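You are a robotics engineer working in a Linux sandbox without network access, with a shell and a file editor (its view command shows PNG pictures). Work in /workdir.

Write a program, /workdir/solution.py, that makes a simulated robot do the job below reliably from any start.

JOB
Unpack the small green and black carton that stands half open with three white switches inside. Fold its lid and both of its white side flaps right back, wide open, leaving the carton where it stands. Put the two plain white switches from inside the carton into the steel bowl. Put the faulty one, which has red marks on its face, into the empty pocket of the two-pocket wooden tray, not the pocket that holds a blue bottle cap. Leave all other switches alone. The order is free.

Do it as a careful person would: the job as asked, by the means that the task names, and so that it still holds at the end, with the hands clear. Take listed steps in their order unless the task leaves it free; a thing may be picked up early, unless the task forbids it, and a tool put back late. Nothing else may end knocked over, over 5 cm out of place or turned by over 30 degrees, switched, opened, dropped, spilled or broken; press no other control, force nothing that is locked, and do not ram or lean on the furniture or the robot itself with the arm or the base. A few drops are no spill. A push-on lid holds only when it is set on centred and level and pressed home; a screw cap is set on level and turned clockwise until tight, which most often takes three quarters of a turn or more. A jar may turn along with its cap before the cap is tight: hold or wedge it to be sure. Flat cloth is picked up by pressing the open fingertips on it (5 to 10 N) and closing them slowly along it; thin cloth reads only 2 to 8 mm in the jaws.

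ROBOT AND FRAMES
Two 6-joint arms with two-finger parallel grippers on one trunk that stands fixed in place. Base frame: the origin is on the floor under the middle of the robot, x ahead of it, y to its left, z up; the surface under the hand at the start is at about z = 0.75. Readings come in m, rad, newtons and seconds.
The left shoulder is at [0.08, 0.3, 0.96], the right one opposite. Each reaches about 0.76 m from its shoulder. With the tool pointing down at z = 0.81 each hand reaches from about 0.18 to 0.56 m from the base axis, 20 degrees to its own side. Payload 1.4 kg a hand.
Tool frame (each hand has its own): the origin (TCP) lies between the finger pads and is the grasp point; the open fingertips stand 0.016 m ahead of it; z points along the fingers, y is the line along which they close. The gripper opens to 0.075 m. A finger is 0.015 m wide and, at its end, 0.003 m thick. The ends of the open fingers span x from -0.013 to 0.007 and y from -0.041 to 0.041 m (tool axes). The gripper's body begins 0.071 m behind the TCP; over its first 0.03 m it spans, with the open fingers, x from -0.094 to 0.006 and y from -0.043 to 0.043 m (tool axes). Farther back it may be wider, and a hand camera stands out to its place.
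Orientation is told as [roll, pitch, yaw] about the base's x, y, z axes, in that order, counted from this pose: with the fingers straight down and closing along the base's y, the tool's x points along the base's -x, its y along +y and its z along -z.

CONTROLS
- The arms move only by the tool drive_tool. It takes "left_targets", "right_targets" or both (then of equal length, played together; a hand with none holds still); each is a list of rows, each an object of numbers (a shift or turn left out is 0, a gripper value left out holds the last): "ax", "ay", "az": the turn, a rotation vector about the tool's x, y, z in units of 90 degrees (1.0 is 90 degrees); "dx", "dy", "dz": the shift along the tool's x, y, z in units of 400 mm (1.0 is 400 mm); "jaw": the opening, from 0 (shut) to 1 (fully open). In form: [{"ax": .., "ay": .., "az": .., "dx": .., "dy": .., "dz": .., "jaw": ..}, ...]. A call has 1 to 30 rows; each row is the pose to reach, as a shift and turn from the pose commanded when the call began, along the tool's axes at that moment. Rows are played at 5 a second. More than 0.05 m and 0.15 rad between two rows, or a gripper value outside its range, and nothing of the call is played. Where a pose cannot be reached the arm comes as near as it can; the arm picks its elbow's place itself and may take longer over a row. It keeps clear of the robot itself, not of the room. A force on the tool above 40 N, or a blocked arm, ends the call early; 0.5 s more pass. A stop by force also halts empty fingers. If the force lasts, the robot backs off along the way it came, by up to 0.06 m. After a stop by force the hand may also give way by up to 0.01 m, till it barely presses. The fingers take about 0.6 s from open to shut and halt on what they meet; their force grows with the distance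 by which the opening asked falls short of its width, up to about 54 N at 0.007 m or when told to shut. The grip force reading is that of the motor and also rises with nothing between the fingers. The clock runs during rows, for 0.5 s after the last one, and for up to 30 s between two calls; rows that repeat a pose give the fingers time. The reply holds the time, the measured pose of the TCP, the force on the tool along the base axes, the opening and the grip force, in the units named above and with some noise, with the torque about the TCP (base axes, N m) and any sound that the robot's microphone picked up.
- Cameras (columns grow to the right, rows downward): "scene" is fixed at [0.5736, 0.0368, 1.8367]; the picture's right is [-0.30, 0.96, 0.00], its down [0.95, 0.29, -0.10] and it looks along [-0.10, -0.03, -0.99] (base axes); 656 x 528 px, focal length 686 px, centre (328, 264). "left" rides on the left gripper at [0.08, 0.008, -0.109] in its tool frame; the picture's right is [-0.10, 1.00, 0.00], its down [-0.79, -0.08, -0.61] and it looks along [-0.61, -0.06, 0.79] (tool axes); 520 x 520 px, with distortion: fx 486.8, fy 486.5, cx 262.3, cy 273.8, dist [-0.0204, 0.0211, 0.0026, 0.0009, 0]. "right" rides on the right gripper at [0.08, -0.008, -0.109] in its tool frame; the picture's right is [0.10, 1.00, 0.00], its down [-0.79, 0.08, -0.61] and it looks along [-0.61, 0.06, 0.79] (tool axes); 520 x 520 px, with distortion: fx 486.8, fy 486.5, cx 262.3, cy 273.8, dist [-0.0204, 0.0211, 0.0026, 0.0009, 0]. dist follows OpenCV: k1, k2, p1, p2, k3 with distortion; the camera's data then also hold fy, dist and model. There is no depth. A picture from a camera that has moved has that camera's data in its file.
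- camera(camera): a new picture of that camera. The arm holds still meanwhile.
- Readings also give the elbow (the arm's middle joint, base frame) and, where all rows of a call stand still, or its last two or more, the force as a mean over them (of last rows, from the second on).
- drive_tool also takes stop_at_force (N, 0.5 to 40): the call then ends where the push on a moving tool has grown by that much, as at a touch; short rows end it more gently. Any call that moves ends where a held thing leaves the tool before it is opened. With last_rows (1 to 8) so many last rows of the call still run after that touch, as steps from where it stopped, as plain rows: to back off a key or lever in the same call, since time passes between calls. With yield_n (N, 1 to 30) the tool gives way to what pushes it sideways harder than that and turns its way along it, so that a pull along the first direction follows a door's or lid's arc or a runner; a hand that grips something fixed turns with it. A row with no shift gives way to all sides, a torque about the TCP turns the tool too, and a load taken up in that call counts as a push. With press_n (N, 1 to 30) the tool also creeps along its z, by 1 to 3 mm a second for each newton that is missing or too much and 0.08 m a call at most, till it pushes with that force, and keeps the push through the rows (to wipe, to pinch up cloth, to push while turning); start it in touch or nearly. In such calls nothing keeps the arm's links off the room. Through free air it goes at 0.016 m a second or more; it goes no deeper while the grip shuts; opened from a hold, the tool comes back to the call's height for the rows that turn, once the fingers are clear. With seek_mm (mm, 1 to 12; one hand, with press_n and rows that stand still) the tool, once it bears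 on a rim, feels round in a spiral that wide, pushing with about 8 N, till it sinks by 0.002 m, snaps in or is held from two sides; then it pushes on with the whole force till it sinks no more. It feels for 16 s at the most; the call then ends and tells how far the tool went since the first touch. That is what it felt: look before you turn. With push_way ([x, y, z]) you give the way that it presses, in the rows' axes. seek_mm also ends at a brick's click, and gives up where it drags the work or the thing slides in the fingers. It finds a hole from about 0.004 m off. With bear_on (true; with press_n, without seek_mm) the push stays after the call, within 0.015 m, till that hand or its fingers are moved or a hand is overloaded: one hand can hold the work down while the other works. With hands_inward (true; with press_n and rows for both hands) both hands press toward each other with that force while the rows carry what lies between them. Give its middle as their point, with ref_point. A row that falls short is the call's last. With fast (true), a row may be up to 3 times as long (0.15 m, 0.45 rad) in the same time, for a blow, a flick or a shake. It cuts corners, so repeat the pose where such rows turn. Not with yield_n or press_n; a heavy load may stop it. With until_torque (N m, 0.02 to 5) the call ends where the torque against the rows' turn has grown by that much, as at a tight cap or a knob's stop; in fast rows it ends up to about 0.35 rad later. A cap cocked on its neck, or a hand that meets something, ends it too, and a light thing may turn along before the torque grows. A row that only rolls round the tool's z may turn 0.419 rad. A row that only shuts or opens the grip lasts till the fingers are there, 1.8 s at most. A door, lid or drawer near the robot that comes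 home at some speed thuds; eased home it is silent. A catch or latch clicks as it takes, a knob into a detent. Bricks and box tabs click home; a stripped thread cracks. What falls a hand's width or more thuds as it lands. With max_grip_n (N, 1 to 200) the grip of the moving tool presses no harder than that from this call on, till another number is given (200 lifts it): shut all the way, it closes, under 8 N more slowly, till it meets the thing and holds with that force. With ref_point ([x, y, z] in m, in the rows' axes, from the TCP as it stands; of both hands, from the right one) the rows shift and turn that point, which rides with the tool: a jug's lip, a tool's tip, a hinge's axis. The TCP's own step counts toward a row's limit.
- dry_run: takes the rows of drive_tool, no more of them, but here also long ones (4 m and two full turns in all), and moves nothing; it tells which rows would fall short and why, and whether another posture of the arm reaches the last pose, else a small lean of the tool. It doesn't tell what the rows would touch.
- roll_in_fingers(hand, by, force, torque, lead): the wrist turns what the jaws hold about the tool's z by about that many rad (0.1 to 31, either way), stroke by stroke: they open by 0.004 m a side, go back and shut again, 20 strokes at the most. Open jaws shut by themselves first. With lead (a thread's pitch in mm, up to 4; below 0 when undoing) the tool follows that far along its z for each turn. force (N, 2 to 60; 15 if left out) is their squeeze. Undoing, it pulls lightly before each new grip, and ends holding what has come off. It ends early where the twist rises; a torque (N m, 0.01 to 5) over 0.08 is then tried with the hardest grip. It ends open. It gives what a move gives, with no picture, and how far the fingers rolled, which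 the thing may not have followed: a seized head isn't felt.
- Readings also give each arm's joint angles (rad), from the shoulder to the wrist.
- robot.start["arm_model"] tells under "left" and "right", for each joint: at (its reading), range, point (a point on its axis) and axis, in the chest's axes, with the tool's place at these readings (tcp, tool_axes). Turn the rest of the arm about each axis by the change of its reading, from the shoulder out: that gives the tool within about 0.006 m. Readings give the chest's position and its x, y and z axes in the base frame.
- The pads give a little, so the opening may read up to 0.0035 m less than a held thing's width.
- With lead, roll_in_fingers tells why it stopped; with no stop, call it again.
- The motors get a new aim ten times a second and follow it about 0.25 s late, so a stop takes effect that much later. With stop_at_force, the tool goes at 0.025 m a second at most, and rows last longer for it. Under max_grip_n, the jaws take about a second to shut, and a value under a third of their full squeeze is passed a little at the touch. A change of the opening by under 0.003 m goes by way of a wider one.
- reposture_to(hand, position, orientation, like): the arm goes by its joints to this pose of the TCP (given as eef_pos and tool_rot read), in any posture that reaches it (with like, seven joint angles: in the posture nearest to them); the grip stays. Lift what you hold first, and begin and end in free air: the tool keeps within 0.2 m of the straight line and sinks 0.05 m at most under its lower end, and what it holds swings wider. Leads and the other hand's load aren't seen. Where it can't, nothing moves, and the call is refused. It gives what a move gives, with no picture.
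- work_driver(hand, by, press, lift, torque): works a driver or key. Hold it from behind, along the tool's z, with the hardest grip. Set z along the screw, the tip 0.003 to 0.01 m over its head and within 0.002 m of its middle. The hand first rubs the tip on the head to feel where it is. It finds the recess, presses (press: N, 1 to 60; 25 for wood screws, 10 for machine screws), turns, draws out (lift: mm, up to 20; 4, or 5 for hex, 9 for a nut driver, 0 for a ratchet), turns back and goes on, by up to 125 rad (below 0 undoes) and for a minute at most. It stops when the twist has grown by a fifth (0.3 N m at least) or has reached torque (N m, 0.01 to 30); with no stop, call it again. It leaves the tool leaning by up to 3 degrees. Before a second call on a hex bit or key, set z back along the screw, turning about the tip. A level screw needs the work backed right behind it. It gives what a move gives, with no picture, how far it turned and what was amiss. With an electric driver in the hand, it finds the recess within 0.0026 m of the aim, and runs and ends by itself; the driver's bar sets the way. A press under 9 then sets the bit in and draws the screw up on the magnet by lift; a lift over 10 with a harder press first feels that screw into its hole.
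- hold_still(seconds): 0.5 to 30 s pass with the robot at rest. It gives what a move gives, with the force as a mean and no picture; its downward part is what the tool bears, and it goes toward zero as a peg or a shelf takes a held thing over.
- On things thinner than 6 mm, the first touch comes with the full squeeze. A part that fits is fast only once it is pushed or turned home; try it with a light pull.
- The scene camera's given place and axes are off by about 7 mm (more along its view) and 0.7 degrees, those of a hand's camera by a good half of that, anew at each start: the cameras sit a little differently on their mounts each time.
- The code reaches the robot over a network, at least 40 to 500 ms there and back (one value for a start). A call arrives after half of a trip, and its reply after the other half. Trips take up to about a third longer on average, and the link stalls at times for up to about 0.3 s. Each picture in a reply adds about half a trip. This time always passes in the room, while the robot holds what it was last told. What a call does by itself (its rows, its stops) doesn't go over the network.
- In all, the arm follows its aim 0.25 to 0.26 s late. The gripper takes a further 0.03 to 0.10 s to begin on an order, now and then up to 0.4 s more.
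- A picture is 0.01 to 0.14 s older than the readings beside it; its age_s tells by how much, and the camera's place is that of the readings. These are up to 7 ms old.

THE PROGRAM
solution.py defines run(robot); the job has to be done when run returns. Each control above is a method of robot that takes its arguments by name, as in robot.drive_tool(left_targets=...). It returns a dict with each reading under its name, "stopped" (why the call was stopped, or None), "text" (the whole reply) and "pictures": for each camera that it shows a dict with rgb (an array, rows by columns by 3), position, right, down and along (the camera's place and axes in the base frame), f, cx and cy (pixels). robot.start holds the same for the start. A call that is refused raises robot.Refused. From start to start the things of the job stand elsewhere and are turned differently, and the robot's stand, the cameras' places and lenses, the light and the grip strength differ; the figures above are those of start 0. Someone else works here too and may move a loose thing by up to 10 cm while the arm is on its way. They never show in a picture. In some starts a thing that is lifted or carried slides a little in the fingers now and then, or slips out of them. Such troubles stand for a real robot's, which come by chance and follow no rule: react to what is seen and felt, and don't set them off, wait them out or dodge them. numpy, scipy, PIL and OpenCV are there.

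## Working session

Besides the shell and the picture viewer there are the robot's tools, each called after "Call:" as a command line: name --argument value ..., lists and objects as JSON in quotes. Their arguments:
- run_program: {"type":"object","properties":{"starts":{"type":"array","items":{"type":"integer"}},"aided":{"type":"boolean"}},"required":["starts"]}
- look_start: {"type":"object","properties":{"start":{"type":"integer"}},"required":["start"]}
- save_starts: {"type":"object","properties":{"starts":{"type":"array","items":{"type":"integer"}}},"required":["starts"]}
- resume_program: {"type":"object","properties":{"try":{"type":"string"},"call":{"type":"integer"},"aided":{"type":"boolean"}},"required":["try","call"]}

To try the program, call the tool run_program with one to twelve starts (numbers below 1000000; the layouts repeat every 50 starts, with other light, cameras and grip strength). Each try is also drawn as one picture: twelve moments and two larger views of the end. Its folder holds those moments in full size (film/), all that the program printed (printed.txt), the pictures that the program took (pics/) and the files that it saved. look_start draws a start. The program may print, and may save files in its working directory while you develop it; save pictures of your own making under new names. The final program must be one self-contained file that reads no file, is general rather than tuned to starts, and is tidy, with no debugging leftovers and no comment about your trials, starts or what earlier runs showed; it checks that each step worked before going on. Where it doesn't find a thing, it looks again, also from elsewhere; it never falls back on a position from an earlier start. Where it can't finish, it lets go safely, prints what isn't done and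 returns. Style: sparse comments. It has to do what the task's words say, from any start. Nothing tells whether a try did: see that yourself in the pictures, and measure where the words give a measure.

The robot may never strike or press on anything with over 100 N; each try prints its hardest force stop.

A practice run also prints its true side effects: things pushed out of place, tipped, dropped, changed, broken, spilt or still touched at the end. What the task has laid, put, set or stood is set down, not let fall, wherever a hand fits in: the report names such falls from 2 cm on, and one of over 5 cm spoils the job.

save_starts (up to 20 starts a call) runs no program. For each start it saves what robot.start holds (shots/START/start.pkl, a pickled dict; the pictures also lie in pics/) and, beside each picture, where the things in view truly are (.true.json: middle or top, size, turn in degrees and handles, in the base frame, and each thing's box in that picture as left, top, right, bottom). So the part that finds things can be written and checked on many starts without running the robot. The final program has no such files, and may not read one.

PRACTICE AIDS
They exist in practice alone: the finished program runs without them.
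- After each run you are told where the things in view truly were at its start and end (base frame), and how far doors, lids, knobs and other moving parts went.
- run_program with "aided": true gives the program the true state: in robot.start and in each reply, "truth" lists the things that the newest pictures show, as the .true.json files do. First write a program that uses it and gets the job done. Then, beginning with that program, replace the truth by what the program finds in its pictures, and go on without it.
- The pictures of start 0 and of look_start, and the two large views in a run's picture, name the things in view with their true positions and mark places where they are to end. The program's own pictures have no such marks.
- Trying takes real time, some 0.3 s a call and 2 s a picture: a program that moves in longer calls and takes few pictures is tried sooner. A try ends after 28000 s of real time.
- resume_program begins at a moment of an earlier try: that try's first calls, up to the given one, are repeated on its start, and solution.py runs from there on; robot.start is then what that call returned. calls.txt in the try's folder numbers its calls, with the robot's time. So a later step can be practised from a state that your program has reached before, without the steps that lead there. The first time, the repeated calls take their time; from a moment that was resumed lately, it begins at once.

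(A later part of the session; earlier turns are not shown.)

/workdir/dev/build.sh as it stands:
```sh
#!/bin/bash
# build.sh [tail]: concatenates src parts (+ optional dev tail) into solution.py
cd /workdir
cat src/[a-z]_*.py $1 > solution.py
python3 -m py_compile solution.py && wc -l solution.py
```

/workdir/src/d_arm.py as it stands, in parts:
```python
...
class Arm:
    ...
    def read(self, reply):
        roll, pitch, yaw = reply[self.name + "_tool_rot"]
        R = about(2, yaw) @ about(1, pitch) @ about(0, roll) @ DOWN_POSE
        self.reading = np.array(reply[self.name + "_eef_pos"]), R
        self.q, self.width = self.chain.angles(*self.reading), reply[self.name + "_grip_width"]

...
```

```bash
cd /workdir; sed -n 290,540p src/f_job.py; cat dev/tail.py; cat dev/tail_drop.py
```

```text
        self.note("close", view, fits, s, fits and redness(view, fits[0].x, self.cover()))
        if not fits:
            return None
        s[:] = fits[0].x
        return view

    # ------------------------------------------------------------ the carton

    def check_leaves(self, arm):
        """Measures the lid and the flap on this arm's side."""
        view = self.look_at(arm, world(self.things["carton"], (0.03, arm.side * 0.04, 0.06)), 0.3)
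        leaves = (LID, LEFT_FLAP if arm is self.left else RIGHT_FLAP)
        for leaf in leaves:
            self.things["carton"][leaf] = scan_leaf(view, self.things["carton"], leaf)
        self.align(arm, view, "carton")
        self.opened -= set(leaves)
        self.opened |= {leaf for leaf in leaves if self.things["carton"][leaf] > LEAF_OPEN[leaf] - rad(4)}

    def open_leaf(self, leaf):
        def plan(arms, beyond, earlier=None):
            plans = [plan_push(arm, self.room(without=leaf), self.things["carton"], leaf, beyond, earlier) for arm in arms]
            return best_of(plans, "open the " + LEAF_NAME[leaf])

        arm = self.left if leaf == LEFT_FLAP else self.right
        if leaf == LID and leaf not in self.opened:
            arm = plan(self.arms, 0).arm
        self.check_leaves(arm)
        for beyond in (0.002, 0.004, 0.006):
            if leaf in self.opened:
                break
            push = plan([arm], beyond)
            arm.opening = 0.0
            self.travel(arm, arm.raised(push.q[0], 0.06))
            self.align(arm, self.hand_view(arm), "carton")
            q = plan([arm], beyond, push).q
            arm.follow([*arm.raised(q[0], [0.06, 0.03]), *q], 0.012)
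            arm.settle(0.007)
            self.note("pushed", arm, leaf)
            self.things["carton"][leaf] = LEAF_OPEN[leaf]
            arm.follow([arm.raised(arm.goal, 0.04)], 0.02)
            arm.opening = JAW
            self.check_leaves(arm)
        return leaf in self.opened

    def open_carton(self):
        for leaf in (LEFT_FLAP, RIGHT_FLAP, LID):
            self.persist(3, self.open_leaf, leaf)

    # ------------------------------------------------------------ the switches

    def descend(self, arm, plan, stages, look):
        """Goes down a plan's way in stages; before each, look checks a new picture and refines the plan."""
        self.travel(arm, plan.way[-1])
        for stage in stages:
            plan = look(self.hand_view(arm), plan)
            self.exits[arm] = plan.way
            arm.follow(plan.way[stage], 0.011)
        return plan

    def leave(self, arm):
        """Goes back up the way by which the hand came."""
        way = self.exits.pop(arm)
        here = np.argmin(np.linalg.norm(arm.pose(way)[0] - arm.pose()[0], axis=1))
        arm.follow(way[here:][::-2][::-1], 0.012)

    def grasps(self, arm, s, tilt):
        level = np.abs(switch_frame(s)[1][2, :2]) < 0.6
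        return [plan_grasp(arm, self.room(without=s), s, axis, tilt) for axis in np.flatnonzero(level)]

    def tries_at(self, s):
        return sum(apart(s, earlier) < 0.012 for earlier in self.attempts)

    def pick(self, arm, s, faulty, tilt):
        def look(view, plan):
            self.align(arm, view, self.nearest(s))
            fit = search(view, switch_model, [s], 0.004, SIGMA["switch"], cover=self.cover())[0]
            self.note("close", view, [fit], s, 0)
            in_sight = len(Marks(view, switch_model(s), cover=self.cover()).uv) > 25
            if in_sight and self.tries_at(s) < 2 and (fit.score < 0.3 or apart(fit.x, s) > 0.004):
                raise Retry("the switch has moved")
            return best_of([plan_grasp(arm, self.room(without=s), s, plan.axis, tilt, plan)], "grasp the switch")

        self.attempts.append(s.copy())
        view = self.recognise(arm, s, self.tumbled)
        if not view:
            self.mirages.append(s.copy())
            raise Retry("the switch isn't where it was")
        red = redness(view, s, self.cover())
        if red is not None and (red > 0.1) != faulty:
            self.verdicts.insert(0, (s.copy(), -1 if faulty else 1))
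            raise Retry("this is the other kind of switch")
        grasp = best_of(self.grasps(arm, s, tilt), "grasp the switch")
        arm.opening = grasp.width
        grasp = self.descend(arm, grasp, ([12, 9], [5], [2, 0]), look)
        arm.settle(0.009)
        self.note("at switch", arm, grasp)
        if arm.miss()[2] < -grasp.slack:
            raise Retry("something is under the fingers")
        arm.jaws(0.0)
        if not 2 * BODY[grasp.axis] - 0.005 < arm.width < 2 * PLATE[grasp.axis] + 0.004:
            arm.jaws(grasp.width)
            raise Retry("the fingers missed the switch")
        self.holds[arm] = Hold(s, grasp, *arm.pose(), arm.width, faulty)
        self.loose = [other for other in self.loose if other is not s]
        self.leave(arm)

    def plan_for(self, arm, target, earlier=None):
        middle, hold = self.middle_of(target), self.holds[arm]

        def ground(P):
            if target == "bowl":
                return TABLE + np.interp(np.linalg.norm((P - middle)[..., :2], axis=-1), *np.transpose(BOWL_WALL), right=0.1)
            return np.full(P.shape[:-1], TABLE + 0.005 * (target == "tray"))

        spare = 0.019 if target == "bowl" and not self.done["bowl"] and hold.grasp.axis == 1 else 0.0
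        return plan_place(arm, self.room(), hold, middle, 0.028 if target == "bowl" else 0.01, ground, spare, earlier)

    def check_hold(self, arm):
        if not self.holds[arm].fits(arm.width):
            raise Retry("the switch has left the fingers")

    def let_go(self, arm):
        arm.jaws(self.holds.pop(arm).width + 2 * RELEASE_OPENING)
        self.leave(arm)
        arm.opening = JAW

    def put(self, arm):
        """Sets the held switch down where it belongs or, if this hand can't, on the table for another grasp."""
        def look(view, plan):
            self.check_hold(arm)
            self.align(arm, view, self.nearest(self.middle_of(target)))
            return best_of([self.plan_for(arm, target, plan)], "put the switch down")

        hold, place = self.holds[arm], None
        target = "tray" if hold.faulty else "bowl"
        self.check_hold(arm)
        if arm is self.hand_for[target] and hold.hitches < 2:
            self.look_at(arm, self.middle_of(target) + 0.04 * UP, 0.26)
            place = self.plan_for(arm, target)
        if not (place and place.safe):
            target, place = "table", best_of([self.plan_for(arm, "table")], "put the switch down")
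        place = self.descend(arm, place, ([12, 8], [4, 0]), look)
        self.check_hold(arm)
        self.align(arm, self.hand_view(arm), self.nearest(self.middle_of(target)))
        self.note("at place", arm, place)
        short = -arm.miss()[2]
        if short > 0.006:
            hold.hitches += 1
            self.hitches += 1
            if place.fall + short > min(0.015 + 0.005 * self.hitches, 0.04):
                raise Retry(f"something is in the way at the {target}")
            arm.follow([place.way[min(round(short / HEIGHTS[1]), 8)]], 0.01)
        self.loose.append(place.lie)
        self.let_go(arm)
        if target != "table":
            if not (self.recognise(arm, place.lie, True) and self.lies_in(place.lie, target)):
                raise Retry(f"can't see the switch in the {target}")
            self.done[target].append(self.loose.pop())

    def next_switch(self):
        """The faulty switch goes first, so that all later ones are plain, however they lie; an awkward one waits."""
        def hint(s):
            red = next((verdict for seen, verdict in self.verdicts if apart(seen, s) < 0.015), redness(view, s, self.cover()))
            return 0.03 if red is None else red

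        view = self.locate_switches()
        self.note("red", [hint(s) for s in self.loose])
        reddest = max(self.loose, key=hint)
        fewest = min(self.tries_at(s) // 2 for s in self.loose)
        due = [s for s in self.loose if self.tries_at(s) // 2 == fewest]
        faulty = not self.done["tray"] and any(s is reddest for s in due) and (hint(reddest) >= 0.03 or len(self.loose) == self.missing())
        target = "tray" if faulty else "bowl"
        arm = self.hand_for[target]
        tilt = np.clip(easy_tilt(arm, self.things[target]), rad(27), rad(48))
        plans = [(plan, s) for s in ([reddest] if faulty else due) for plan in self.grasps(arm, s, tilt)]
        plan, s = min(plans, key=lambda pair: pair[0].cost)
        if plan.cost > 15 or plan.gap < 0.004:
            if self.lies_in(s, target):
                self.loose = [other for other in self.loose if other is not s]
                return self.done[target].append(s)
            other = self.left if arm is self.right else self.right
            if not self.lies_in(s, "table") and any(grasp.cost < plan.cost for grasp in self.grasps(other, s, rad(35))):
                arm, tilt = other, rad(35)
        self.pick(arm, s, faulty, tilt)

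    def unpack(self):
        if self.missing() and not self.holds:
            self.next_switch()
        for arm in list(self.holds):
            self.put(arm)
        return not self.missing()

    def put_back(self):
        for arm, hold in list(self.holds.items()):
            self.travel(arm, hold.grasp.way[-1])
            self.exits[arm] = hold.grasp.way
            arm.follow(hold.grasp.way[::-4], 0.011)
            self.let_go(arm)
        return True

    # ------------------------------------------------------------ the whole

    def recover(self):
        for arm in self.arms:
            if arm in self.holds and not self.holds[arm].fits(arm.width):
                del self.holds[arm]
            if arm in self.exits:
                self.leave(arm)
            if arm not in self.holds:
                arm.opening = JAW

    def persist(self, tries, step, *args, survey=True):
        """Repeats a step, each time after a new look at the scene, till it tells that it is done."""
        for _ in range(tries):
            try:
                self.recover()
                if survey:
                    self.survey()
                if step(*args):
                    return
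            except Retry as trouble:
                print("Looking again:", trouble)

    def withdraw(self):
        self.put_back()
        for arm in self.arms:
            self.park(arm)
        return True

    def run(self):
        for arm in self.arms:
            with contextlib.suppress(Retry):
                self.find_mount(arm)
        self.open_carton()
        self.persist(20, self.unpack)
        self.persist(3, self.withdraw, survey=False)
        self.open_carton()
        self.persist(3, self.withdraw, survey=False)
        undone = [f"the {name} isn't wide open" for leaf, name in LEAF_NAME.items() if leaf not in self.opened]
        undone += [f"the {target} holds {len(self.done[target])} of {n} switches" for target, n in WANTED.items() if len(self.done[target]) < n]
        print("Not done: " + "; ".join(undone) if undone else "Done.")


def run(robot):
    Job(robot).run()


# ======== development hooks
import sys, pickle, time, traceback
sys.path.insert(0, '/workdir/dev')
import dbg
_run = run
class Spy:
    def __init__(s, r): s.r = r; s.start = r.start; s.log = [('start', {}, r.start)]; s.truth = r.start.get('truth'); s.Refused = r.Refused; s.t = 0; s.last = r.start
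    def __getattr__(s, n):
        def f(**k):
            r = getattr(s.r, n)(**k); s.log.append((n, k, r))
            if r.get('truth'): s.truth = r['truth']
            if n != 'camera': s.last = r
            return r
        return f
def run(robot):
    spy = Spy(robot); t0 = time.process_time(); out = open('notes.txt', 'w'); dbg.install(globals(), spy, out)
    try: _run(spy)
    finally:
        pickle.dump(spy.log, open('log.pkl', 'wb')); print('cpu', round(time.process_time() - t0))
exec(open('/workdir/dev/tail.py').read())
import random
class Dropper(Spy):
    """Opens the jaws for a moment somewhere along a carry."""
    def __init__(s, r): super().__init__(r); s.rng = random.Random(int(abs(r.start['left_eef_pos'][0]*1e4+r.start['right_eef_pos'][1]*1e7))); s.job = None; s.left = DROPS; s.wait = None
    def drive_tool(s, **k):
        key = list(k)[0]; rows = k[key]; arm = getattr(s.job, key.split('_')[0])
        if arm in s.job.holds and arm.width > .01 and s.left:
            if s.wait is None: s.wait = s.rng.randint(4, 38)
            if s.wait < len(rows):
                i = s.wait; w = min((arm.width + .016) / .075, 1)
                rows = rows[:i] + [dict(r, jaw=w) for r in (rows[i:] + rows[-1:] * 3)[:3]] + rows[i + 3:]
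                k[key] = rows[:29] if len(rows) > 30 else rows; s.left -= 1; s.wait = None; print('drop hook')
                r = Spy.__getattr__(s, 'drive_tool')(**k)
                if rows[-1]['jaw'] or len(rows) - i < 7: r = Spy.__getattr__(s, 'drive_tool')(**{key: [dict(jaw=0.0)] * 3})
                return r
            s.wait -= len(rows)
        return Spy.__getattr__(s, 'drive_tool')(**k)
def run(robot):
    spy = Dropper(robot); t0 = time.process_time(); out = open('notes.txt', 'w'); dbg.install(globals(), spy, out)
    try: spy.job = JobClass(spy); spy.job.run()
    finally: pickle.dump(spy.log, open('log.pkl', 'wb')); print('cpu', round(time.process_time() - t0))
DROPS = 2; JobClass = Job
```

```bash
cd /workdir; cp -r src dev/src_v5; dev/build.sh dev/tail.py
```

```text
1512 solution.py
```

Call:
run_program --starts '[329,306,313]'

```text
start 329: the program ran to its end; ended at 304 s after 125 calls; force stops 0; side effects: none; picture: runs/029_start329/film.png
truly, at the start (base frame, m): small pale green carton lid middle [0.668, -0.07, 0.885], turned to 86.1 degrees (shut 0.0, open 170.0); small pale green carton left flap middle [0.619, 0.015, 0.842], turned to 64.9 degrees (shut 0.0, open 175.0); small pale green carton right flap middle [0.619, -0.155, 0.842], turned to 64.9 degrees (shut 0.0, open 175.0); red-crossed returned switch middle [0.612, -0.07, 0.76], turned 180.0 degrees; divided wooden tray near part top [0.616, -0.33, 0.755], turned -180.0 degrees; piano switch middle [0.612, -0.02, 0.76], turned 180.0 degrees; steel bowl middle [0.73, 0.233, 0.773], turned 118.0 degrees; piano switch middle [0.612, -0.12, 0.76], turned 180.0 degrees; blue bottle cap middle [0.524, -0.33, 0.763], turned -180.0 degrees; plastic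 cup middle [0.492, 0.16, 0.788], turned -180.0 degrees; divided wooden tray middle [0.572, -0.33, 0.777], turned -180.0 degrees; kitchen scale middle [0.552, 0.39, 0.759], turned 180.0 degrees; kitchen scale tare button middle [0.497, 0.476, 0.769], slid to -0.0 (shut 0.0, open 0.002); piano switch rocker middle [0.612, -0.12, 0.771], turned to 0.0 degrees (shut 0.0, open 10.0); yellow duster middle [0.625, -0.504, 0.757], its own corners [[0.731, -0.428, 0.751], [0.51, -0.41, 0.753], [0.519, -0.586, 0.751], [0.703, -0.604, 0.751]], 67% lying open; piano switch rocker middle [0.612, -0.07, 0.771], turned to 0.0 degrees (shut 0.0, open 10.0)
truly, at the end (base frame, m): small pale green carton lid middle [0.743, -0.07, 0.829], turned to 170.0 degrees (shut 0.0, open 170.0); small pale green carton left flap middle [0.619, 0.061, 0.816], turned to 174.7 degrees (shut 0.0, open 175.0); small pale green carton right flap middle [0.619, -0.201, 0.816], turned to 175.0 degrees (shut 0.0, open 175.0); red-crossed returned switch middle [0.619, -0.331, 0.763], turned 177.0 degrees; divided wooden tray near part top [0.616, -0.33, 0.755], turned 180.0 degrees; piano switch middle [0.726, 0.214, 0.765], turned 173.0 degrees; steel bowl middle [0.73, 0.233, 0.773], turned 118.0 degrees; piano switch middle [0.731, 0.249, 0.765], turned -170.0 degrees; kitchen scale tare button middle [0.497, 0.476, 0.769], slid to -0.0 (shut 0.0, open 0.002); blue bottle cap middle [0.524, -0.33, 0.763], turned 180.0 degrees; kitchen scale middle [0.552, 0.39, 0.759], turned 180.0 degrees; divided wooden tray middle [0.572, -0.33, 0.777], turned 180.0 degrees; plastic cup middle [0.492, 0.16, 0.788], turned -180.0 degrees; piano switch rocker middle [0.619, -0.331, 0.774], turned to 0.0 degrees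 (shut 0.0, open 10.0); yellow duster middle [0.625, -0.504, 0.757], its own corners [[0.731, -0.428, 0.751], [0.51, -0.41, 0.753], [0.519, -0.586, 0.751], [0.703, -0.604, 0.751]], 67% lying open
truly, parts that move: small pale green carton lid turns from 0 (shut) to 170 (open) degrees: 86.1 at the start, 86.1 to 170 on the way, 170 at the end; small pale green carton left flap turns from 0 (shut) to 175 (open) degrees: 64.9 at the start, 64.9 to 174.7 on the way, 174.7 at the end; small pale green carton right flap turns from 0 (shut) to 175 (open) degrees: 64.9 at the start, 64.9 to 175 on the way, 175 at the end; kitchen scale tare button slides from 0 (shut) to 2 (open) mm: -0 at the start, -0 to -0 on the way, -0 at the end; piano switch rocker turns from 0 (shut) to 10 (open) degrees: 0 at the start, 0 to 0 on the way, 0 at the end; piano switch rocker turns from 0 (shut) to 10 (open) degrees: 0 at the start, 0 to 0 on the way, -0 at the end; piano switch rocker turns from 0 (shut) to 10 (open) degrees: 0 at the start, 0 to 0 on the way, 0 at the end; amber battery catch turns from 0 (shut) to 12 (open) degrees: -0 at the start, -0 to -0 on the way, -0 at the end
Done.
cpu 56

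start 306: the program ran to its end; ended at 524 s after 150 calls; force stops 0; side effects: none; picture: runs/029_start306/film.png
truly, at the start (base frame, m): small pale green carton lid middle [0.667, 0.03, 0.885], turned to 86.1 degrees (shut 0.0, open 170.0); small pale green carton left flap middle [0.618, 0.115, 0.842], turned to 64.9 degrees (shut 0.0, open 175.0); small pale green carton right flap middle [0.618, -0.055, 0.842], turned to 64.9 degrees (shut 0.0, open 175.0); red-crossed returned switch middle [0.611, 0.03, 0.76], turned 180.0 degrees; divided wooden tray near part top [0.615, -0.23, 0.755], turned -180.0 degrees; piano switch middle [0.611, 0.08, 0.76], turned 180.0 degrees; steel bowl middle [0.753, 0.241, 0.773], turned -166.0 degrees; piano switch middle [0.611, -0.02, 0.76], turned 180.0 degrees; plastic cup middle [0.491, 0.26, 0.788], turned -180.0 degrees; blue bottle cap middle [0.523, -0.23, 0.763], turned -180.0 degrees; divided wooden tray middle [0.571, -0.23, 0.777], turned -180.0 degrees; kitchen scale middle [0.551, 0.49, 0.759], turned 180.0 degrees; yellow duster middle [0.625, -0.404, 0.757], its own corners [[0.731, -0.328, 0.751], [0.51, -0.31, 0.753], [0.519, -0.486, 0.751], [0.703, -0.504, 0.751]], 67% lying open; kitchen scale tare button middle [0.496, 0.576, 0.769], slid to -0.0 (shut 0.0, open 0.002); piano switch rocker middle [0.611, 0.08, 0.771], turned to 0.0 degrees (shut 0.0, open 10.0); piano switch rocker middle [0.611, 0.03, 0.771], turned to 0.0 degrees (shut 0.0, open 10.0)
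truly, at the end (base frame, m): small pale green carton lid middle [0.742, 0.03, 0.829], turned to 170.0 degrees (shut 0.0, open 170.0); small pale green carton left flap middle [0.618, 0.161, 0.816], turned to 175.0 degrees (shut 0.0, open 175.0); small pale green carton right flap middle [0.618, -0.101, 0.816], turned to 173.6 degrees (shut 0.0, open 175.0); red-crossed returned switch middle [0.611, 0.03, 0.76], turned 180.0 degrees; divided wooden tray near part top [0.615, -0.23, 0.755], turned -180.0 degrees; piano switch middle [0.757, 0.225, 0.765], turned 174.0 degrees; steel bowl middle [0.753, 0.241, 0.773], turned -166.0 degrees; piano switch middle [0.611, -0.02, 0.76], turned 180.0 degrees; plastic cup middle [0.491, 0.26, 0.788], turned -180.0 degrees; kitchen scale tare button middle [0.496, 0.576, 0.769], slid to -0.0 (shut 0.0, open 0.002); kitchen scale middle [0.551, 0.49, 0.759], turned 180.0 degrees; blue bottle cap middle [0.523, -0.23, 0.763], turned -180.0 degrees; divided wooden tray middle [0.571, -0.23, 0.777], turned -180.0 degrees; yellow duster middle [0.625, -0.404, 0.757], its own corners [[0.731, -0.328, 0.751], [0.51, -0.31, 0.753], [0.519, -0.486, 0.751], [0.703, -0.504, 0.751]], 67% lying open
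truly, parts that move: small pale green carton lid turns from 0 (shut) to 170 (open) degrees: 86.1 at the start, 86.1 to 170 on the way, 170 at the end; small pale green carton left flap turns from 0 (shut) to 175 (open) degrees: 64.9 at the start, 64.9 to 175 on the way, 175 at the end; small pale green carton right flap turns from 0 (shut) to 175 (open) degrees: 64.9 at the start, 64.9 to 173.6 on the way, 173.6 at the end; kitchen scale tare button slides from 0 (shut) to 2 (open) mm: -0 at the start, -0 to -0 on the way, -0 at the end; piano switch rocker turns from 0 (shut) to 10 (open) degrees: 0 at the start, 0 to 0 on the way, -0 at the end; piano switch rocker turns from 0 (shut) to 10 (open) degrees: 0 at the start, 0 to 0 on the way, 0 at the end; piano switch rocker turns from 0 (shut) to 10 (open) degrees: 0 at the start, 0 to 0 on the way, 0 at the end; piano switch rocker turns from 0 (shut) to 10 (open) degrees: 0 at the start, 0 to 0 on the way, 0 at the end
Looking again: no safe way to grasp the switch
Looking again: no safe way to grasp the switch
Looking again: no safe way to grasp the switch
Looking again: no safe way to grasp the switch
Looking again: no safe way to grasp the switch
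Looking again: no safe way to grasp the switch
Looking again: no safe way to grasp the switch
Looking again: no safe way to grasp the switch
Looking again: no safe way to grasp the switch
Looking again: no safe way to grasp the switch
Looking again: no safe way to grasp the switch
Looking again: no safe way to grasp the switch
Looking again: no safe way to grasp the switch
Looking again: no safe way to grasp the switch
Looking again: no safe way to grasp the switch
Looking again: no safe way to grasp the switch
Looking again: no safe way to grasp the switch
Looking again: no safe way to grasp the switch
Looking again: no safe way to grasp the switch
Not done: the bowl holds 1 of 2 switches; the tray holds 0 of 1 switches
cpu 160

start 313: the program ran to its end; ended at 300 s after 126 calls; force stops 0; side effects: none; picture: runs/029_start313/film.png
truly, at the start (base frame, m): small pale green carton lid middle [0.597, -0.02, 0.885], turned to 86.1 degrees (shut 0.0, open 170.0); small pale green carton left flap middle [0.548, 0.065, 0.842], turned to 64.9 degrees (shut 0.0, open 175.0); small pale green carton right flap middle [0.548, -0.105, 0.842], turned to 64.9 degrees (shut 0.0, open 175.0); red-crossed returned switch middle [0.541, -0.02, 0.76], turned 180.0 degrees; divided wooden tray near part top [0.545, -0.28, 0.755], turned -180.0 degrees; piano switch middle [0.541, 0.03, 0.76], turned 180.0 degrees; steel bowl middle [0.553, 0.185, 0.773], turned -148.0 degrees; piano switch middle [0.541, -0.07, 0.76], turned 180.0 degrees; blue bottle cap middle [0.453, -0.28, 0.763], turned -180.0 degrees; plastic cup middle [0.421, 0.21, 0.788], turned -180.0 degrees; divided wooden tray middle [0.501, -0.28, 0.777], turned -180.0 degrees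; kitchen scale middle [0.481, 0.44, 0.759], turned 180.0 degrees; yellow duster middle [0.575, -0.454, 0.757], its own corners [[0.681, -0.378, 0.751], [0.46, -0.36, 0.753], [0.469, -0.536, 0.751], [0.653, -0.554, 0.751]], 67% lying open; piano switch rocker middle [0.541, -0.07, 0.771], turned to 0.0 degrees (shut 0.0, open 10.0); piano switch rocker middle [0.541, 0.03, 0.771], turned to 0.0 degrees (shut 0.0, open 10.0); piano switch rocker middle [0.541, -0.02, 0.771], turned to 0.0 degrees (shut 0.0, open 10.0)
truly, at the end (base frame, m): small pale green carton lid middle [0.672, -0.021, 0.829], turned to 170.0 degrees (shut 0.0, open 170.0); small pale green carton left flap middle [0.547, 0.109, 0.816], turned to 175.0 degrees (shut 0.0, open 175.0); small pale green carton right flap middle [0.549, -0.154, 0.816], turned to 174.9 degrees (shut 0.0, open 175.0); red-crossed returned switch middle [0.546, -0.276, 0.763], turned -176.0 degrees; divided wooden tray near part top [0.545, -0.28, 0.755], turned 180.0 degrees; piano switch middle [0.539, 0.17, 0.765], turned 141.0 degrees; steel bowl middle [0.553, 0.185, 0.773], turned -148.0 degrees; piano switch middle [0.566, 0.198, 0.765], turned 131.0 degrees; blue bottle cap middle [0.453, -0.28, 0.763], turned 180.0 degrees; kitchen scale middle [0.481, 0.44, 0.759], turned 180.0 degrees; plastic cup middle [0.421, 0.21, 0.788], turned -180.0 degrees; divided wooden tray middle [0.501, -0.28, 0.777], turned 180.0 degrees; piano switch rocker middle [0.546, -0.276, 0.774], turned to 0.0 degrees (shut 0.0, open 10.0); yellow duster middle [0.575, -0.454, 0.757], its own corners [[0.681, -0.378, 0.751], [0.46, -0.36, 0.753], [0.469, -0.536, 0.751], [0.653, -0.554, 0.751]], 67% lying open; piano switch rocker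 middle [0.539, 0.17, 0.776], turned to 0.0 degrees (shut 0.0, open 10.0); piano switch rocker middle [0.566, 0.198, 0.776], turned to 0.0 degrees (shut 0.0, open 10.0)
truly, parts that move: small pale green carton lid turns from 0 (shut) to 170 (open) degrees: 86.1 at the start, 86.1 to 170 on the way, 170 at the end; small pale green carton left flap turns from 0 (shut) to 175 (open) degrees: 64.9 at the start, 64.9 to 175 on the way, 175 at the end; small pale green carton right flap turns from 0 (shut) to 175 (open) degrees: 64.9 at the start, 64.9 to 174.9 on the way, 174.9 at the end; piano switch rocker turns from 0 (shut) to 10 (open) degrees: 0 at the start, 0 to 0 on the way, 0 at the end; piano switch rocker turns from 0 (shut) to 10 (open) degrees: 0 at the start, 0 to 0 on the way, 0 at the end; piano switch rocker turns from 0 (shut) to 10 (open) degrees: 0 at the start, 0 to 0 on the way, 0 at the end; piano switch rocker turns from 0 (shut) to 10 (open) degrees: 0 at the start, 0 to 0 on the way, 0 at the end; piano switch rocker turns from 0 (shut) to 10 (open) degrees: 0 at the start, 0 to 0 on the way, 0 at the end
Done.
cpu 58
```

```bash
cd /workdir; head -70 runs/029_start306/notes.txt | cut -c1-230; cat dev/dbg.py
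```

```text
[7 t14] track carton [(0.62, 0.77, [598.8, 16.8], -0.2)]
[7 t14] track tray [(0.69, 0.82, [557.4, -246.6], 0.5)]
[7 t14] track bowl [(0.97, 1.0, [740.6, 228.3], 0.0)]
[7 t14] cups [[0.475 0.248 0.9  ]]
[9 t22] align left carton sc 0.94 n 457 |z| 3.4 moved [0.3, 0.0] ang [-0.3, 85.5, 63.9, 65.2] true 
[9 t22] align left carton sc 0.93 n 456 |z| 0.5 moved [0.1, 0.0] ang [-0.3, 85.4, 63.8, 65.2] true 
[11 t29] align left carton sc 0.80 n 264 |z| 1.7 moved [-0.0, 0.5] ang [0.0, 86.2, 64.5, 64.7] true 
[12 t35] pushed left 4 tilt 68 elbow 101 miss [1.2, 1.1, 0.4] err [-0.2, -0.6, -0.9, -3.6, -0.4, 1.3] [-31.2, -9.6, -1.7, 2.3, 1.4, -2.4]
[15 t41] align left carton sc 0.94 n 474 |z| 1.6 moved [-0.1, -1.0] ang [-0.5, 85.6, 174.8, 64.3] true 
[15 t41] align left carton sc 0.94 n 474 |z| 0.2 moved [-0.0, -0.1] ang [-0.5, 85.6, 174.9, 64.2] true 
[17 t47] track carton [(0.53, 0.79, [599.5, 16.4], 0.4)]
[17 t47] track tray [(0.67, 0.82, [557.4, -246.6], 0.5)]
[17 t47] track bowl [(0.97, 1.0, [740.5, 228.3], 0.0)]
[17 t47] cups [[0.475 0.248 0.9  ]]
[19 t52] align right carton sc 0.92 n 431 |z| 2.5 moved [0.2, 0.1] ang [0.5, 85.8, 174.9, 64.1] true 
[19 t52] align right carton sc 0.92 n 431 |z| 0.2 moved [0.0, 0.0] ang [0.5, 85.8, 174.9, 64.2] true 
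[21 t59] align right carton sc 0.90 n 262 |z| 1.1 moved [-0.0, 0.3] ang [0.1, 86.2, 174.9, 65.2] true 
[22 t66] pushed right 5 tilt 69 elbow 99 miss [0.9, -0.7, -0.3] err [-0.3, -0.2, 0.1, -1.6, 0.4, 4.7] [-15.9, -18.7, -0.7, 5.1, 4.7, -10.7]
[25 t71] align right carton sc 0.95 n 450 |z| 1.1 moved [-0.1, 0.0] ang [0.5, 86.0, 174.9, 173.8] true 
[25 t71] align right carton sc 0.95 n 451 |z| 0.3 moved [-0.0, -0.1] ang [0.5, 86.0, 174.9, 173.6] true 
[27 t78] track carton [(0.64, 0.81, [598.6, 16.3], 0.1)]
[27 t78] track tray [(0.68, 0.82, [557.4, -246.6], 0.5)]
[27 t78] track bowl [(0.83, 1.0, [740.7, 228.3], 0.0)]
[27 t78] cups [[0.475 0.248 0.9  ]]
[29 t84] align left carton sc 0.93 n 457 |z| 0.9 moved [0.5, 0.2] ang [-0.2, 85.6, 174.9, 173.2] true 
[29 t84] align left carton sc 0.94 n 457 |z| 0.1 moved [-0.0, -0.0] ang [-0.2, 85.6, 175.0, 173.1] true 
[31 t90] align left carton sc 0.80 n 149 |z| 1.7 moved [-0.7, 0.7] ang [0.2, 85.0, 175.0, 173.1] true 
[32 t97] pushed left 3 tilt 64 elbow 32 miss [-0.3, 1.1, -0.7] err [0.2, -0.6, -1.2, -3.3, -0.7, 1.5] [-31.9, -12.7, -1.7, 3.0, 1.7, -2.5]
[35 t103] align left carton sc 0.86 n 417 |z| 1.6 moved [0.0, -0.7] ang [-0.5, 171.0, 175.1, 173.1] true 
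[35 t103] align left carton sc 0.87 n 417 |z| 0.3 moved [0.0, -0.1] ang [-0.5, 171.0, 175.2, 173.0] true 
[37 t109] track carton [(0.7, 0.78, [597.8, 16.5], 0.1)]
[37 t109] track tray [(0.65, 0.82, [557.4, -246.6], 0.5)]
[37 t109] track bowl [(0.97, 1.0, [740.6, 228.4], 0.0)]
[37 t109] cups [[ 0.475  0.248  0.9  ]
 [ 0.61  -0.012  0.791]]
[37 t109] switches [(0.96, 1.0, [598.3, -34.3, 760.5], [-0.0, 0.0]), (0.95, 1.0, [598.2, 16.2, 760.5], [0.4, 0.0]), (0.92, 1.0, [598.3, 66.3, 760.5], [0.3, 0.0])] []
[37 t109] red [-0.005  0.193 -0.003]
[39 t120] align left carton sc 0.89 n 408 |z| 1.2 moved [0.9, -0.3] ang [-0.2, 170.4, 175.1, 173.3] true 
[39 t120] close 0.86 0.76 moved [-0.5, 0.8, 0.0] 0.4 [0.0, 0.0] red 0.176
[39 t120] >>> Looking again: no safe way to grasp the switch
[41 t127] track carton [(0.61, 0.78, [597.7, 16.5], 0.0)]
[41 t127] track tray [(0.66, 0.82, [557.4, -246.6], 0.5)]
[41 t127] track bowl [(0.81, 1.0, [740.7, 228.4], 0.0)]
[41 t127] cups [[ 0.475  0.248  0.9  ]
 [ 0.61  -0.012  0.745]]
[41 t127] switches [(0.95, 1.0, [598.2, 16.1, 760.5], [0.3, 0.0]), (0.95, 1.0, [598.4, 66.3, 760.5], [1.2, 0.0]), (0.93, 1.0, [598.3, -34.3, 760.5], [0.0, 0.0])] []
[41 t127] red [ 0.195 -0.003 -0.004]
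[43 t137] align left carton sc 0.89 n 405 |z| 0.6 moved [0.4, -0.2] ang [-0.2, 170.4, 175.1, 173.5] true 
[43 t137] close 0.83 0.76 moved [-0.6, 0.9, 0.0] -0.3 [0.0, 0.0] red 0.189
[43 t137] >>> Looking again: no safe way to grasp the switch
[45 t144] track carton [(0.6, 0.78, [597.5, 16.5], -0.0)]
[45 t144] track tray [(0.66, 0.82, [557.4, -246.6], 0.5)]
[45 t144] track bowl [(0.97, 1.0, [740.6, 228.4], 0.0)]
[45 t144] cups [[ 0.475  0.248  0.9  ]
 [ 0.61  -0.012  0.777]]
[45 t144] switches [(0.95, 1.0, [598.2, 16.1, 760.5], [0.4, 0.0]), (0.93, 1.0, [598.3, -34.3, 760.5], [-0.1, 0.0]), (0.92, 1.0, [598.3, 66.3, 760.5], [0.4, 0.0])] []
[45 t144] red [ 0.192 -0.005 -0.005]
[47 t154] align left carton sc 0.83 n 350 |z| 0.8 moved [0.6, 0.2] ang [-0.3, 170.4, 175.1, 173.5] true 
[47 t154] close 0.86 0.78 moved [-0.8, 0.5, 0.0] -0.4 [0.0, 0.0] red -0.004
[49 t159] align left carton sc 0.91 n 197 |z| 0.8 moved [0.1, -0.4] ang [0.0, 170.0, 174.5, 173.5] true 
[49 t159] close 0.8 0.45 moved [-0.5, -0.4, 0.0] -0.0 [0.0, 0.0] red 0
[51 t162] align left carton sc 0.91 n 206 |z| 0.6 moved [-0.2, -0.5] ang [0.1, 170.0, 174.2, 173.5] true 
[51 t162] close 0.0 0.0 moved [-27.3, -9.6, 0.0] 0.0 [0.0, 0.0] red 0
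[53 t165] align left carton sc 0.89 n 166 |z| 0.5 moved [-0.1, -0.3] ang [0.1, 169.8, 174.4, 173.5] true 
[53 t165] close 0.01 0.22 moved [-33.8, -9.1, 0.0] 0.5 [0.0, 0.0] red 0
[55 t169] at switch left cost 4.4 gap 6.0 tilt 40 elbow 42 miss [-0.8, -0.1, 1.2] F [-5.6, 4.0, 0.9] w 0.0438 
[59 t177] align left bowl sc 0.89 n 54 |z| 1.7 moved [-0.6, 1.9] ang [0.0] true 
[61 t182] align left bowl sc 0.91 n 56 |z| 0.8 moved [0.7, 0.4] ang [0.0] true 
[63 t185] align left bowl sc 0.82 n 109 |z| 2.8 moved [-1.9, -0.4] ang [0.0] true 
[65 t188] at place left cost 9.9 gap 6.3 tilt 58 elbow 29 miss [0.2, -1.3, -1.9] F [-4.8, 0.5, 1.8] w 0.0259 ([6.4, -18.1, -9.8], [0.3, -19.0], 'fall', 15.6)
import numpy as np, cv2, pickle, json
def draw(view, marks, scale=1, box=None):
    im = cv2.resize((view.rgb * (0.6 + 0.4 * view.free[..., None])).astype('u1'), None, fx=scale, fy=scale, interpolation=cv2.INTER_CUBIC)
    for m in marks:
        for uv, h in zip(m.uv, m.hit):
            cv2.circle(im, tuple(np.round(((uv + .5) * scale - .5) * 8).astype(int)), 9, (0, 120, 255) if h > 0.5 else (255, 0, 0), -1, cv2.LINE_AA, 3)
    return im
def sheet(ims, cols, name):
    h = max(i.shape[0] for i in ims); w = max(i.shape[1] for i in ims)
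    W = np.zeros((h * ((len(ims) + cols - 1) // cols), w * cols, 3), 'u1')
    for k, i in enumerate(ims): W[k // cols * h:k // cols * h + i.shape[0], k % cols * w:k % cols * w + i.shape[1]] = i
    cv2.imwrite(name, W[:, :, ::-1])
def things(T):
    g=lambda n:[t for t in T if t['name']==n]; o={}
    try:
        lid=g('small pale green carton lid')[0]; fl=g('small pale green carton left flap')[0]; fr=g('small pale green carton right flap')[0]
        a,b=np.array(fl['pivot']),np.array(fr['pivot']); yaw=np.arctan2(-(a-b)[0],(a-b)[1]); c=(a+b)/2
        o['carton']=np.array([c[0],c[1],yaw,*np.radians([lid['now'],fl['now'],fr['now']])])
    except IndexError: pass
    for k,n in (('bowl','steel bowl'),('cup','plastic cup')):
        if g(n): o[k]=np.array([*g(n)[0]['centre'][:2],0])
    if g('divided wooden tray'): t=g('divided wooden tray')[0]; o['tray']=np.array([*t['centre'][:2],np.radians((t['yaw']+360)%360-180)])
    o['sw']=[t for t in T if t['name'] in('piano switch','red-crossed returned switch')]
    return o
def shot(s):
    return pickle.load(open(f'/workdir/shots/{s}/start.pkl','rb')),things(json.load(open(f'/workdir/shots/{s}/pics/000_scene.true.json'))['things'])
def install(G, spy, out, images='dbg'):
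    import os; os.makedirs(images, exist_ok=True)
    def P(*a): print(f"[{len(spy.log)-1} t{spy.last['t']:.0f}]", *a, file=out, flush=True)
    def mm(x): return (np.array(x) * 1e3).round(1).tolist()
    def dg(x): return np.degrees(x).round(1).tolist()
    def T(): return things(spy.truth or [])
    def sws(): return [(t['name'][:3], t['centre'], t.get('yaw'), t.get('tilt')) for t in T()['sw']]
    def save(view, marks, tag): cv2.imwrite(f'{images}/{len(spy.log)-1:03}_{tag}.jpg', draw(view, marks)[:, :, ::-1], [1, 92])
    def note(job, kind, *a):
        if kind == 'align':
            arm, view, name, fit, s = a; t = T().get(name)
            P('align', arm.name, name, f'sc {fit.score:.2f} n {len(fit.marks.uv)} |z| {np.linalg.norm(fit.x):.1f} moved', mm((s - job.things[name])[:2]), 'ang', dg(s[2:]), 'true', dg(t[2:]) if t is not None else '')
            save(view, [fit.marks], name)
        elif kind == 'track':
            view, name, fits = a; t = T().get(name)
            P('track', name, [(round(float(f.score), 2), round(float(f.marks.share), 2), mm(f.x[:2] - t[:2]) if t is not None else mm(f.x[:2]), dg(f.x[2])) for f in fits])
        elif kind == 'switches':
            view, fits = a
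            P('switches', [(round(float(f.score), 2), round(float(f.marks.share), 2), mm(f.x[[0, 1, 3]]), dg(f.x[[2, 5]])) for f in fits[:5]], sws()); save(view, [f.marks for f in fits[:5]], 'sw')
        elif kind == 'close':
            view, fits, s, red = a
            for fit in fits[:1]: P('close', round(fit.score, 2), round(fit.marks.share, 2), 'moved', mm((fit.x - s)[[0, 1, 3]]), dg((fit.x - s)[2]), dg(fit.x[4:]), 'red', red and round(red, 3))
            if not fits: P('close NONE')
            save(view, [f.marks for f in fits[:1]], 'close')
        elif kind in ('at switch', 'at place'):
            arm, plan = a; R = arm.pose()[1]
            P(kind, arm.name, f'cost {plan.cost:.1f} gap {plan.gap*1e3:.1f} tilt {np.degrees(np.arccos(-R[2,2])):.0f} elbow {np.degrees(arm.q[2]):.0f} miss', mm(arm.miss()), 'F', spy.last[arm.name + '_contact_force'], 'w', arm.width, (dg(plan.x[[0, 3, 4]]), mm(plan.x[1:3]), 'fall', mm(plan.fall)) if hasattr(plan, 'lie') else '')
        elif kind == 'pushed':
            arm, leaf = a; R = arm.pose()[1]
            P('pushed', arm.name, leaf, f'tilt {np.degrees(np.arccos(-R[2,2])):.0f} elbow {np.degrees(arm.q[2]):.0f} miss', mm(arm.miss()), 'err', dg(arm.error[:6]), mm(arm.error[6:]))
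        else: P(kind, *[np.round(x, 3) if isinstance(x, (list, np.ndarray, float)) else x for x in a])
    G['Job'].note = note
    def pr(*a, **k):
        if out is not __import__('sys').stdout: print(*a, **k)
        P('>>>', *a)
    G['print'] = pr
```

View /workdir/runs/029_start306/film.png

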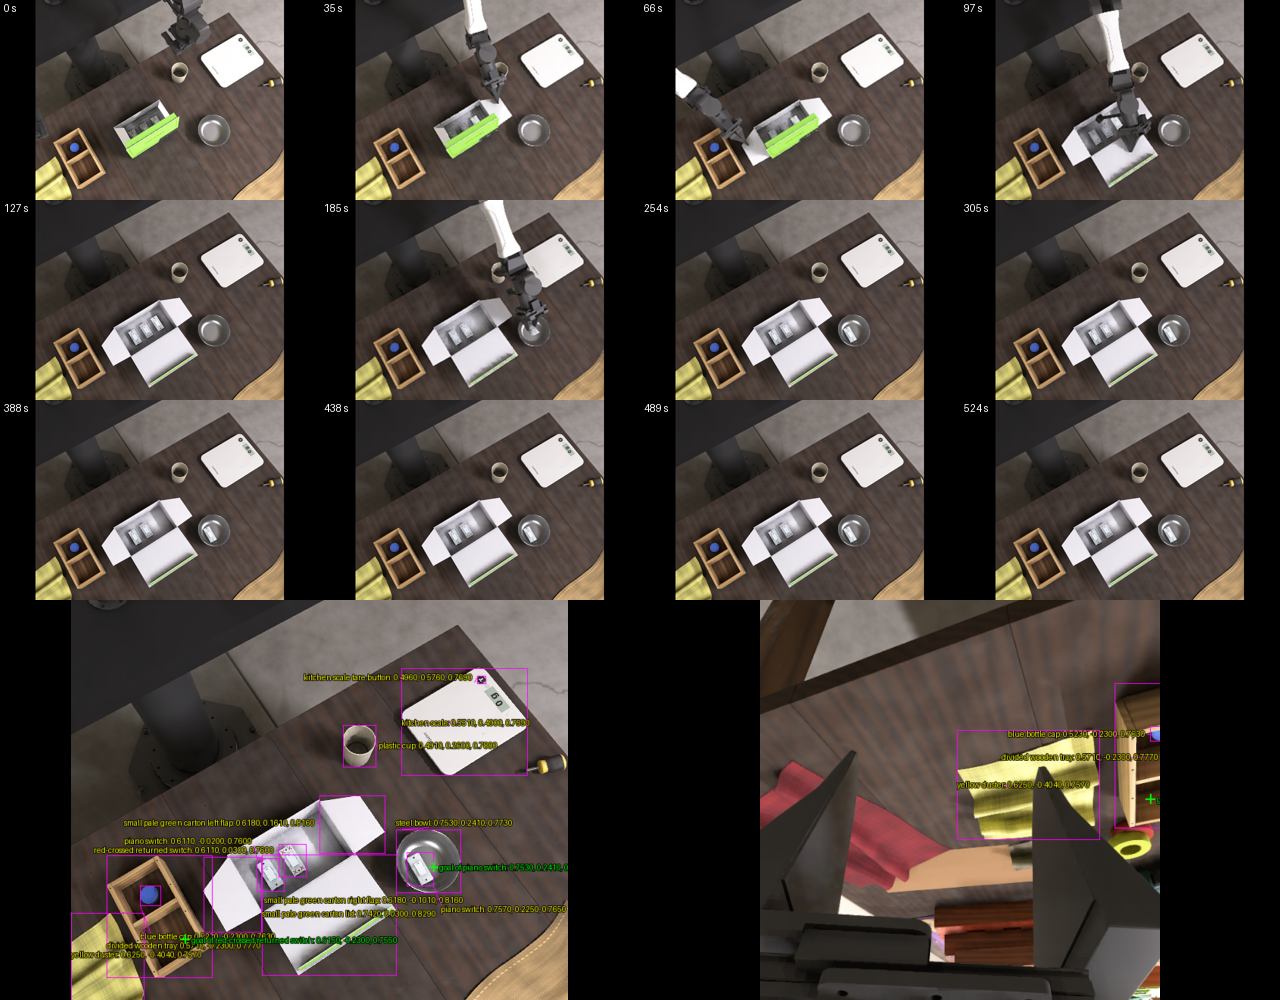

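```bash
cd /workdir; python3 - <<'E'
import glob,re,ast
for f in sorted(glob.glob('runs/*/notes.txt')):
    t=open(f).read()
    m=re.findall(r'cups (\[\[.*?\]\]|\[\])',t,re.S)
    if not m: continue
    rows=[[tuple(float(x) for x in r.split()) for r in re.findall(r'\[([^\[\]]+)\]',x)] for x in m]
    print(f[5:-10],[len(r) for r in rows], rows[-1])
E
```

```text
017_start214 [2, 2, 2, 2, 2, 2, 2, 2, 2, 2] [(0.673, -0.354, 0.95), (0.423, 0.157, 0.85)]
017_start215 [1, 2, 2, 2, 2, 2, 2, 2, 2, 2, 2] [(0.386, 0.238, 0.95), (0.723, -0.327, 0.8)]
017_start216 [2, 2, 2, 2, 2, 2, 2, 2, 2, 2] [(0.667, -0.244, 1.0), (0.422, 0.274, 0.85)]
017_start217 [1, 1, 1, 1, 1, 1, 1, 1, 1, 1] [(0.379, 0.268, 0.95)]
018_start108 [2, 2, 2, 2, 2, 2, 2, 2, 2, 2] [(0.519, 0.22, 1.0), (0.772, -0.306, 1.0)]
018_start209 [2, 2, 2, 2, 2, 2, 2, 2, 2] [(0.717, -0.329, 0.95), (0.437, 0.195, 0.9)]
018_start253 [2, 2, 2, 2, 2, 2, 2, 2, 2, 2, 2] [(0.76, -0.357, 1.0), (0.516, 0.168, 0.9)]
018_start279 [2, 2, 2, 2, 2, 2, 2, 2, 2, 2] [(0.76, -0.354, 1.0), (0.501, 0.174, 0.9)]
019_start218 [2, 2, 2, 2, 2, 2, 2, 2, 2, 2, 2, 2, 2, 2, 2, 2, 2, 2, 2, 2, 2, 2] [(0.727, -0.352, 1.0), (0.396, 0.212, 0.85)]
019_start219 [2, 2, 2, 2, 2, 2, 2, 2, 2, 2, 2, 2, 2, 2, 2, 2, 2, 2, 2, 2, 2, 2] [(0.391, 0.261, 1.0), (0.749, -0.259, 1.0)]
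019_start220 [2, 2, 2, 2, 2, 2, 2, 2, 2, 2, 2] [(0.698, -0.312, 1.0), (0.429, 0.21, 0.9)]
019_start222 [2, 2, 2, 2, 2, 2, 2, 2, 2, 2, 2, 2, 2, 2, 2, 2, 2, 2, 2, 2, 2, 2] [(0.705, -0.303, 1.0), (0.439, 0.218, 0.9)]
020_start224 [2, 2, 2, 2, 2, 2, 2, 2, 2, 2] [(0.685, -0.262, 1.0), (0.428, 0.258, 0.9)]
020_start225 [1, 1, 1, 1, 1, 1, 1, 1, 1] [(0.413, 0.264, 0.85)]
020_start226 [2, 2, 2, 2, 2, 2, 2, 2, 2] [(0.811, -0.298, 1.0), (0.435, 0.218, 0.9)]
020_start227 [2, 2, 2, 2, 2, 2, 2, 2, 2, 2] [(0.425, 0.256, 0.95), (0.693, -0.273, 0.95)]
020_start228 [2, 2, 2, 2, 2, 2, 2, 2, 2] [(0.473, 0.226, 0.95), (0.716, -0.29, 0.95)]
020_start230 [1, 1, 1, 1, 1, 1, 1, 1, 1, 1, 1, 1, 1] [(0.387, 0.169, 0.85)]
020_start231 [2, 2, 2, 2, 2, 2, 2, 2, 2] [(0.478, 0.196, 0.9), (0.772, -0.326, 0.9)]
020_start232 [2, 2, 2, 2, 2, 2, 2, 2, 2] [(0.715, -0.304, 0.952), (0.386, 0.269, 0.9)]
022_start258 [2, 2, 2, 2, 2, 2, 2, 2, 2, 2] [(0.772, -0.278, 0.95), (0.506, 0.235, 0.9)]
022_start273 [2, 2, 2, 2, 2, 2, 2, 2, 2] [(0.757, -0.311, 0.9), (0.481, 0.219, 0.85)]
028_start5003 [2, 2, 2, 2, 2, 2, 2, 2, 2, 2, 2, 2] [(0.748, -0.365, 1.0), (0.504, 0.162, 0.85)]
028_start5024 [2, 2, 2, 2, 2, 2, 2, 2, 2] [(0.418, 0.256, 0.9), (0.682, -0.265, 0.85)]
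028_start5033 [2, 2, 2, 2, 2, 2, 2, 2, 2] [(0.747, -0.298, 0.95), (0.396, 0.212, 0.9)]
028_start5056 [2, 2, 2, 2, 2, 2, 2, 2, 2] [(0.772, -0.275, 1.0), (0.494, 0.264, 0.85)]
028_start5075 [2, 2, 2, 2, 2, 2, 2, 2, 2] [(0.736, -0.252, 1.0), (0.408, 0.268, 0.95)]
028_start5079 [3, 3, 3, 3, 3, 3, 3, 3, 3] [(0.78, -0.332, 1.0), (0.496, 0.176, 0.9), (0.546, -0.29, 0.733)]
029_start306 [1, 1, 1, 2, 2, 2, 2, 2, 2, 2, 2, 2, 2, 2, 2, 2, 2, 2, 2, 2, 2, 2, 2, 2, 2, 2] [(0.475, 0.248, 0.9), (0.609, -0.012, 0.739)]
029_start313 [2, 2, 2, 2, 2, 2, 2, 2, 2] [(0.688, -0.295, 0.95), (0.418, 0.218, 0.906)]
029_start329 [2, 2, 2, 2, 2, 2, 2, 2, 2] [(0.501, 0.165, 0.85), (0.783, -0.356, 0.85)]
```

```bash
cd /workdir; cat dev/replay.py; cat dev/ed.py; cat dev/t20.py; ls dev; df -h /workdir | tail -1
```

```text
"""Replays a logged run through the current source (same calls assumed) or just iterates its pictures."""
import sys,glob,pickle,time; sys.path.insert(0,'/workdir/dev')
from dbg import *
SRC=''.join(open(f).read() for f in sorted(glob.glob('/workdir/src/[a-z]_*.py')))
def pics(run):
    log=pickle.load(open(f'/workdir/runs/{run}/log.pkl','rb')); last=log[0][2]; truth={}
    for i,(n,k,r) in enumerate(log):
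        if n!='camera': last=r
        if r.get('truth'): truth=dict(truth,**things(r['truth']))
        for cam,p in (r.get('pictures') or {}).items(): yield i,cam,p,last,dict(truth),log[0][2]
class Tape:
    class Refused(Exception): pass
    def __init__(s,run): s.log=pickle.load(open(f'/workdir/runs/{run}/log.pkl','rb')); s.i=0; s.start=s.log[0][2]; s.truth=things(s.start.get('truth') or [])
    def __getattr__(s,n):
        def f(**k):
            s.i+=1
            if s.i>=len(s.log) or s.log[s.i][0]!=n: raise StopIteration(f'{s.i} {n}')
            r=s.log[s.i][2]
            if r.get('truth'): s.truth=dict(s.truth,**things(r['truth']))
            if r.get('pictures'): s.pic=list(r['pictures'].values())[0]
            return r
        return f
def sub(f,a,b,n=1):
    f='/workdir/src/'+f; s=open(f).read(); assert s.count(a)>=1,(f,a); open(f,'w').write(s.replace(a,b) if n==0 else s.replace(a,b,n))
def between(f,a,b,new):
    f='/workdir/src/'+f; s=open(f).read(); i=s.index(a); j=s.index(b,i+1) if b else len(s); open(f,'w').write(s[:i]+new+s[j:])
"""Finders and finger fit on saved starts."""
import sys,time,glob; sys.path.insert(0,'dev')
from replay import *
exec(SRC)
class Rb:
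    def __init__(s,d): s.start=d
    def camera(s,camera): return s.start
for n in map(int,sys.argv[1:]):
    d,T=shot(n); job=Job(Rb(d)); V=job.scene_view(); o=f'{n} med {np.median(V.grey):3.0f}'
    T['tray'][2]=0; off=None
    for k in MODEL:
        F=FINDER[k](V,{})
        if not F: o+=f' | {k} NONE'; continue
        f=F[0]; e=f.x[:3]-T[k][:3]; e[2]=(e[2]+np.pi)%(2*np.pi)-np.pi
        if off is None: off=e[:2].copy()
        bad=np.linalg.norm(e[:2]-off*(k!='carton'))>(.045 if k=='carton' else .01) or abs(e[2])>.05
        alt=max([g.score for g in F if apart(g.x,f.x)>.01]+[0])
        o+=f' | {k} {f.score:.2f}/{f.marks.share:.2f} alt {alt:.2f} {((e[:2]-off*(k!="carton"))*1e3).round().astype(int)}'+' BAD'*int(bad)
    C=find_cups(V,T['bowl']); o+=f' | cups {[(round(float(c.score),2),int(1e3*apart(c.x[:2]-off,T["cup"]))) for c in C] if "cup" in T else len(C)}'
    for arm in job.arms:
        view=job.tool_view(arm,d['pictures'][arm.name]); model=finger_model(arm.width)
        shift=Marks(view,model).best_shift(view,30,3)[1]; x=-view.pose[1]@np.r_[shift/view.pixels_per_metre(np.zeros(3)),0]
        f=Fit(view,lambda x:(model,(view.pose[0]+x,view.pose[1])),x,[.004]*3,[12,10,8,6,4,3,3],prior=np.zeros(3),spacing=4)
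        o+=f' | {f.score:.2f} {(f.x*1e3).round().astype(int)}'
    print(o,flush=True)
__pycache__
build.sh
bundle.py
clean_021.py
collect.py
dbg.py
ed.py
events.py
final.sh
kin.py
lib.py
mont.py
replay.py
slides.py
src_v1
src_v2
src_v3
src_v4
src_v5
strays.py
summ.py
t1.py
t10.py
t11.py
t12.py
t13.py
t14.py
t15.py
t16.py
t17.py
t18.py
t19.py
t2.py
t20.py
t21.py
t22.py
t23.py
t24.py
t3.py
t4.py
t5.py
t6.py
t7.py
t7b.py
t8.py
t9.py
tail.py
tail_collect.py
tail_drop.py
tail_fric.py
vis.py
viz.py
/dev/vda        252G  6.1G   76G   8% /
```

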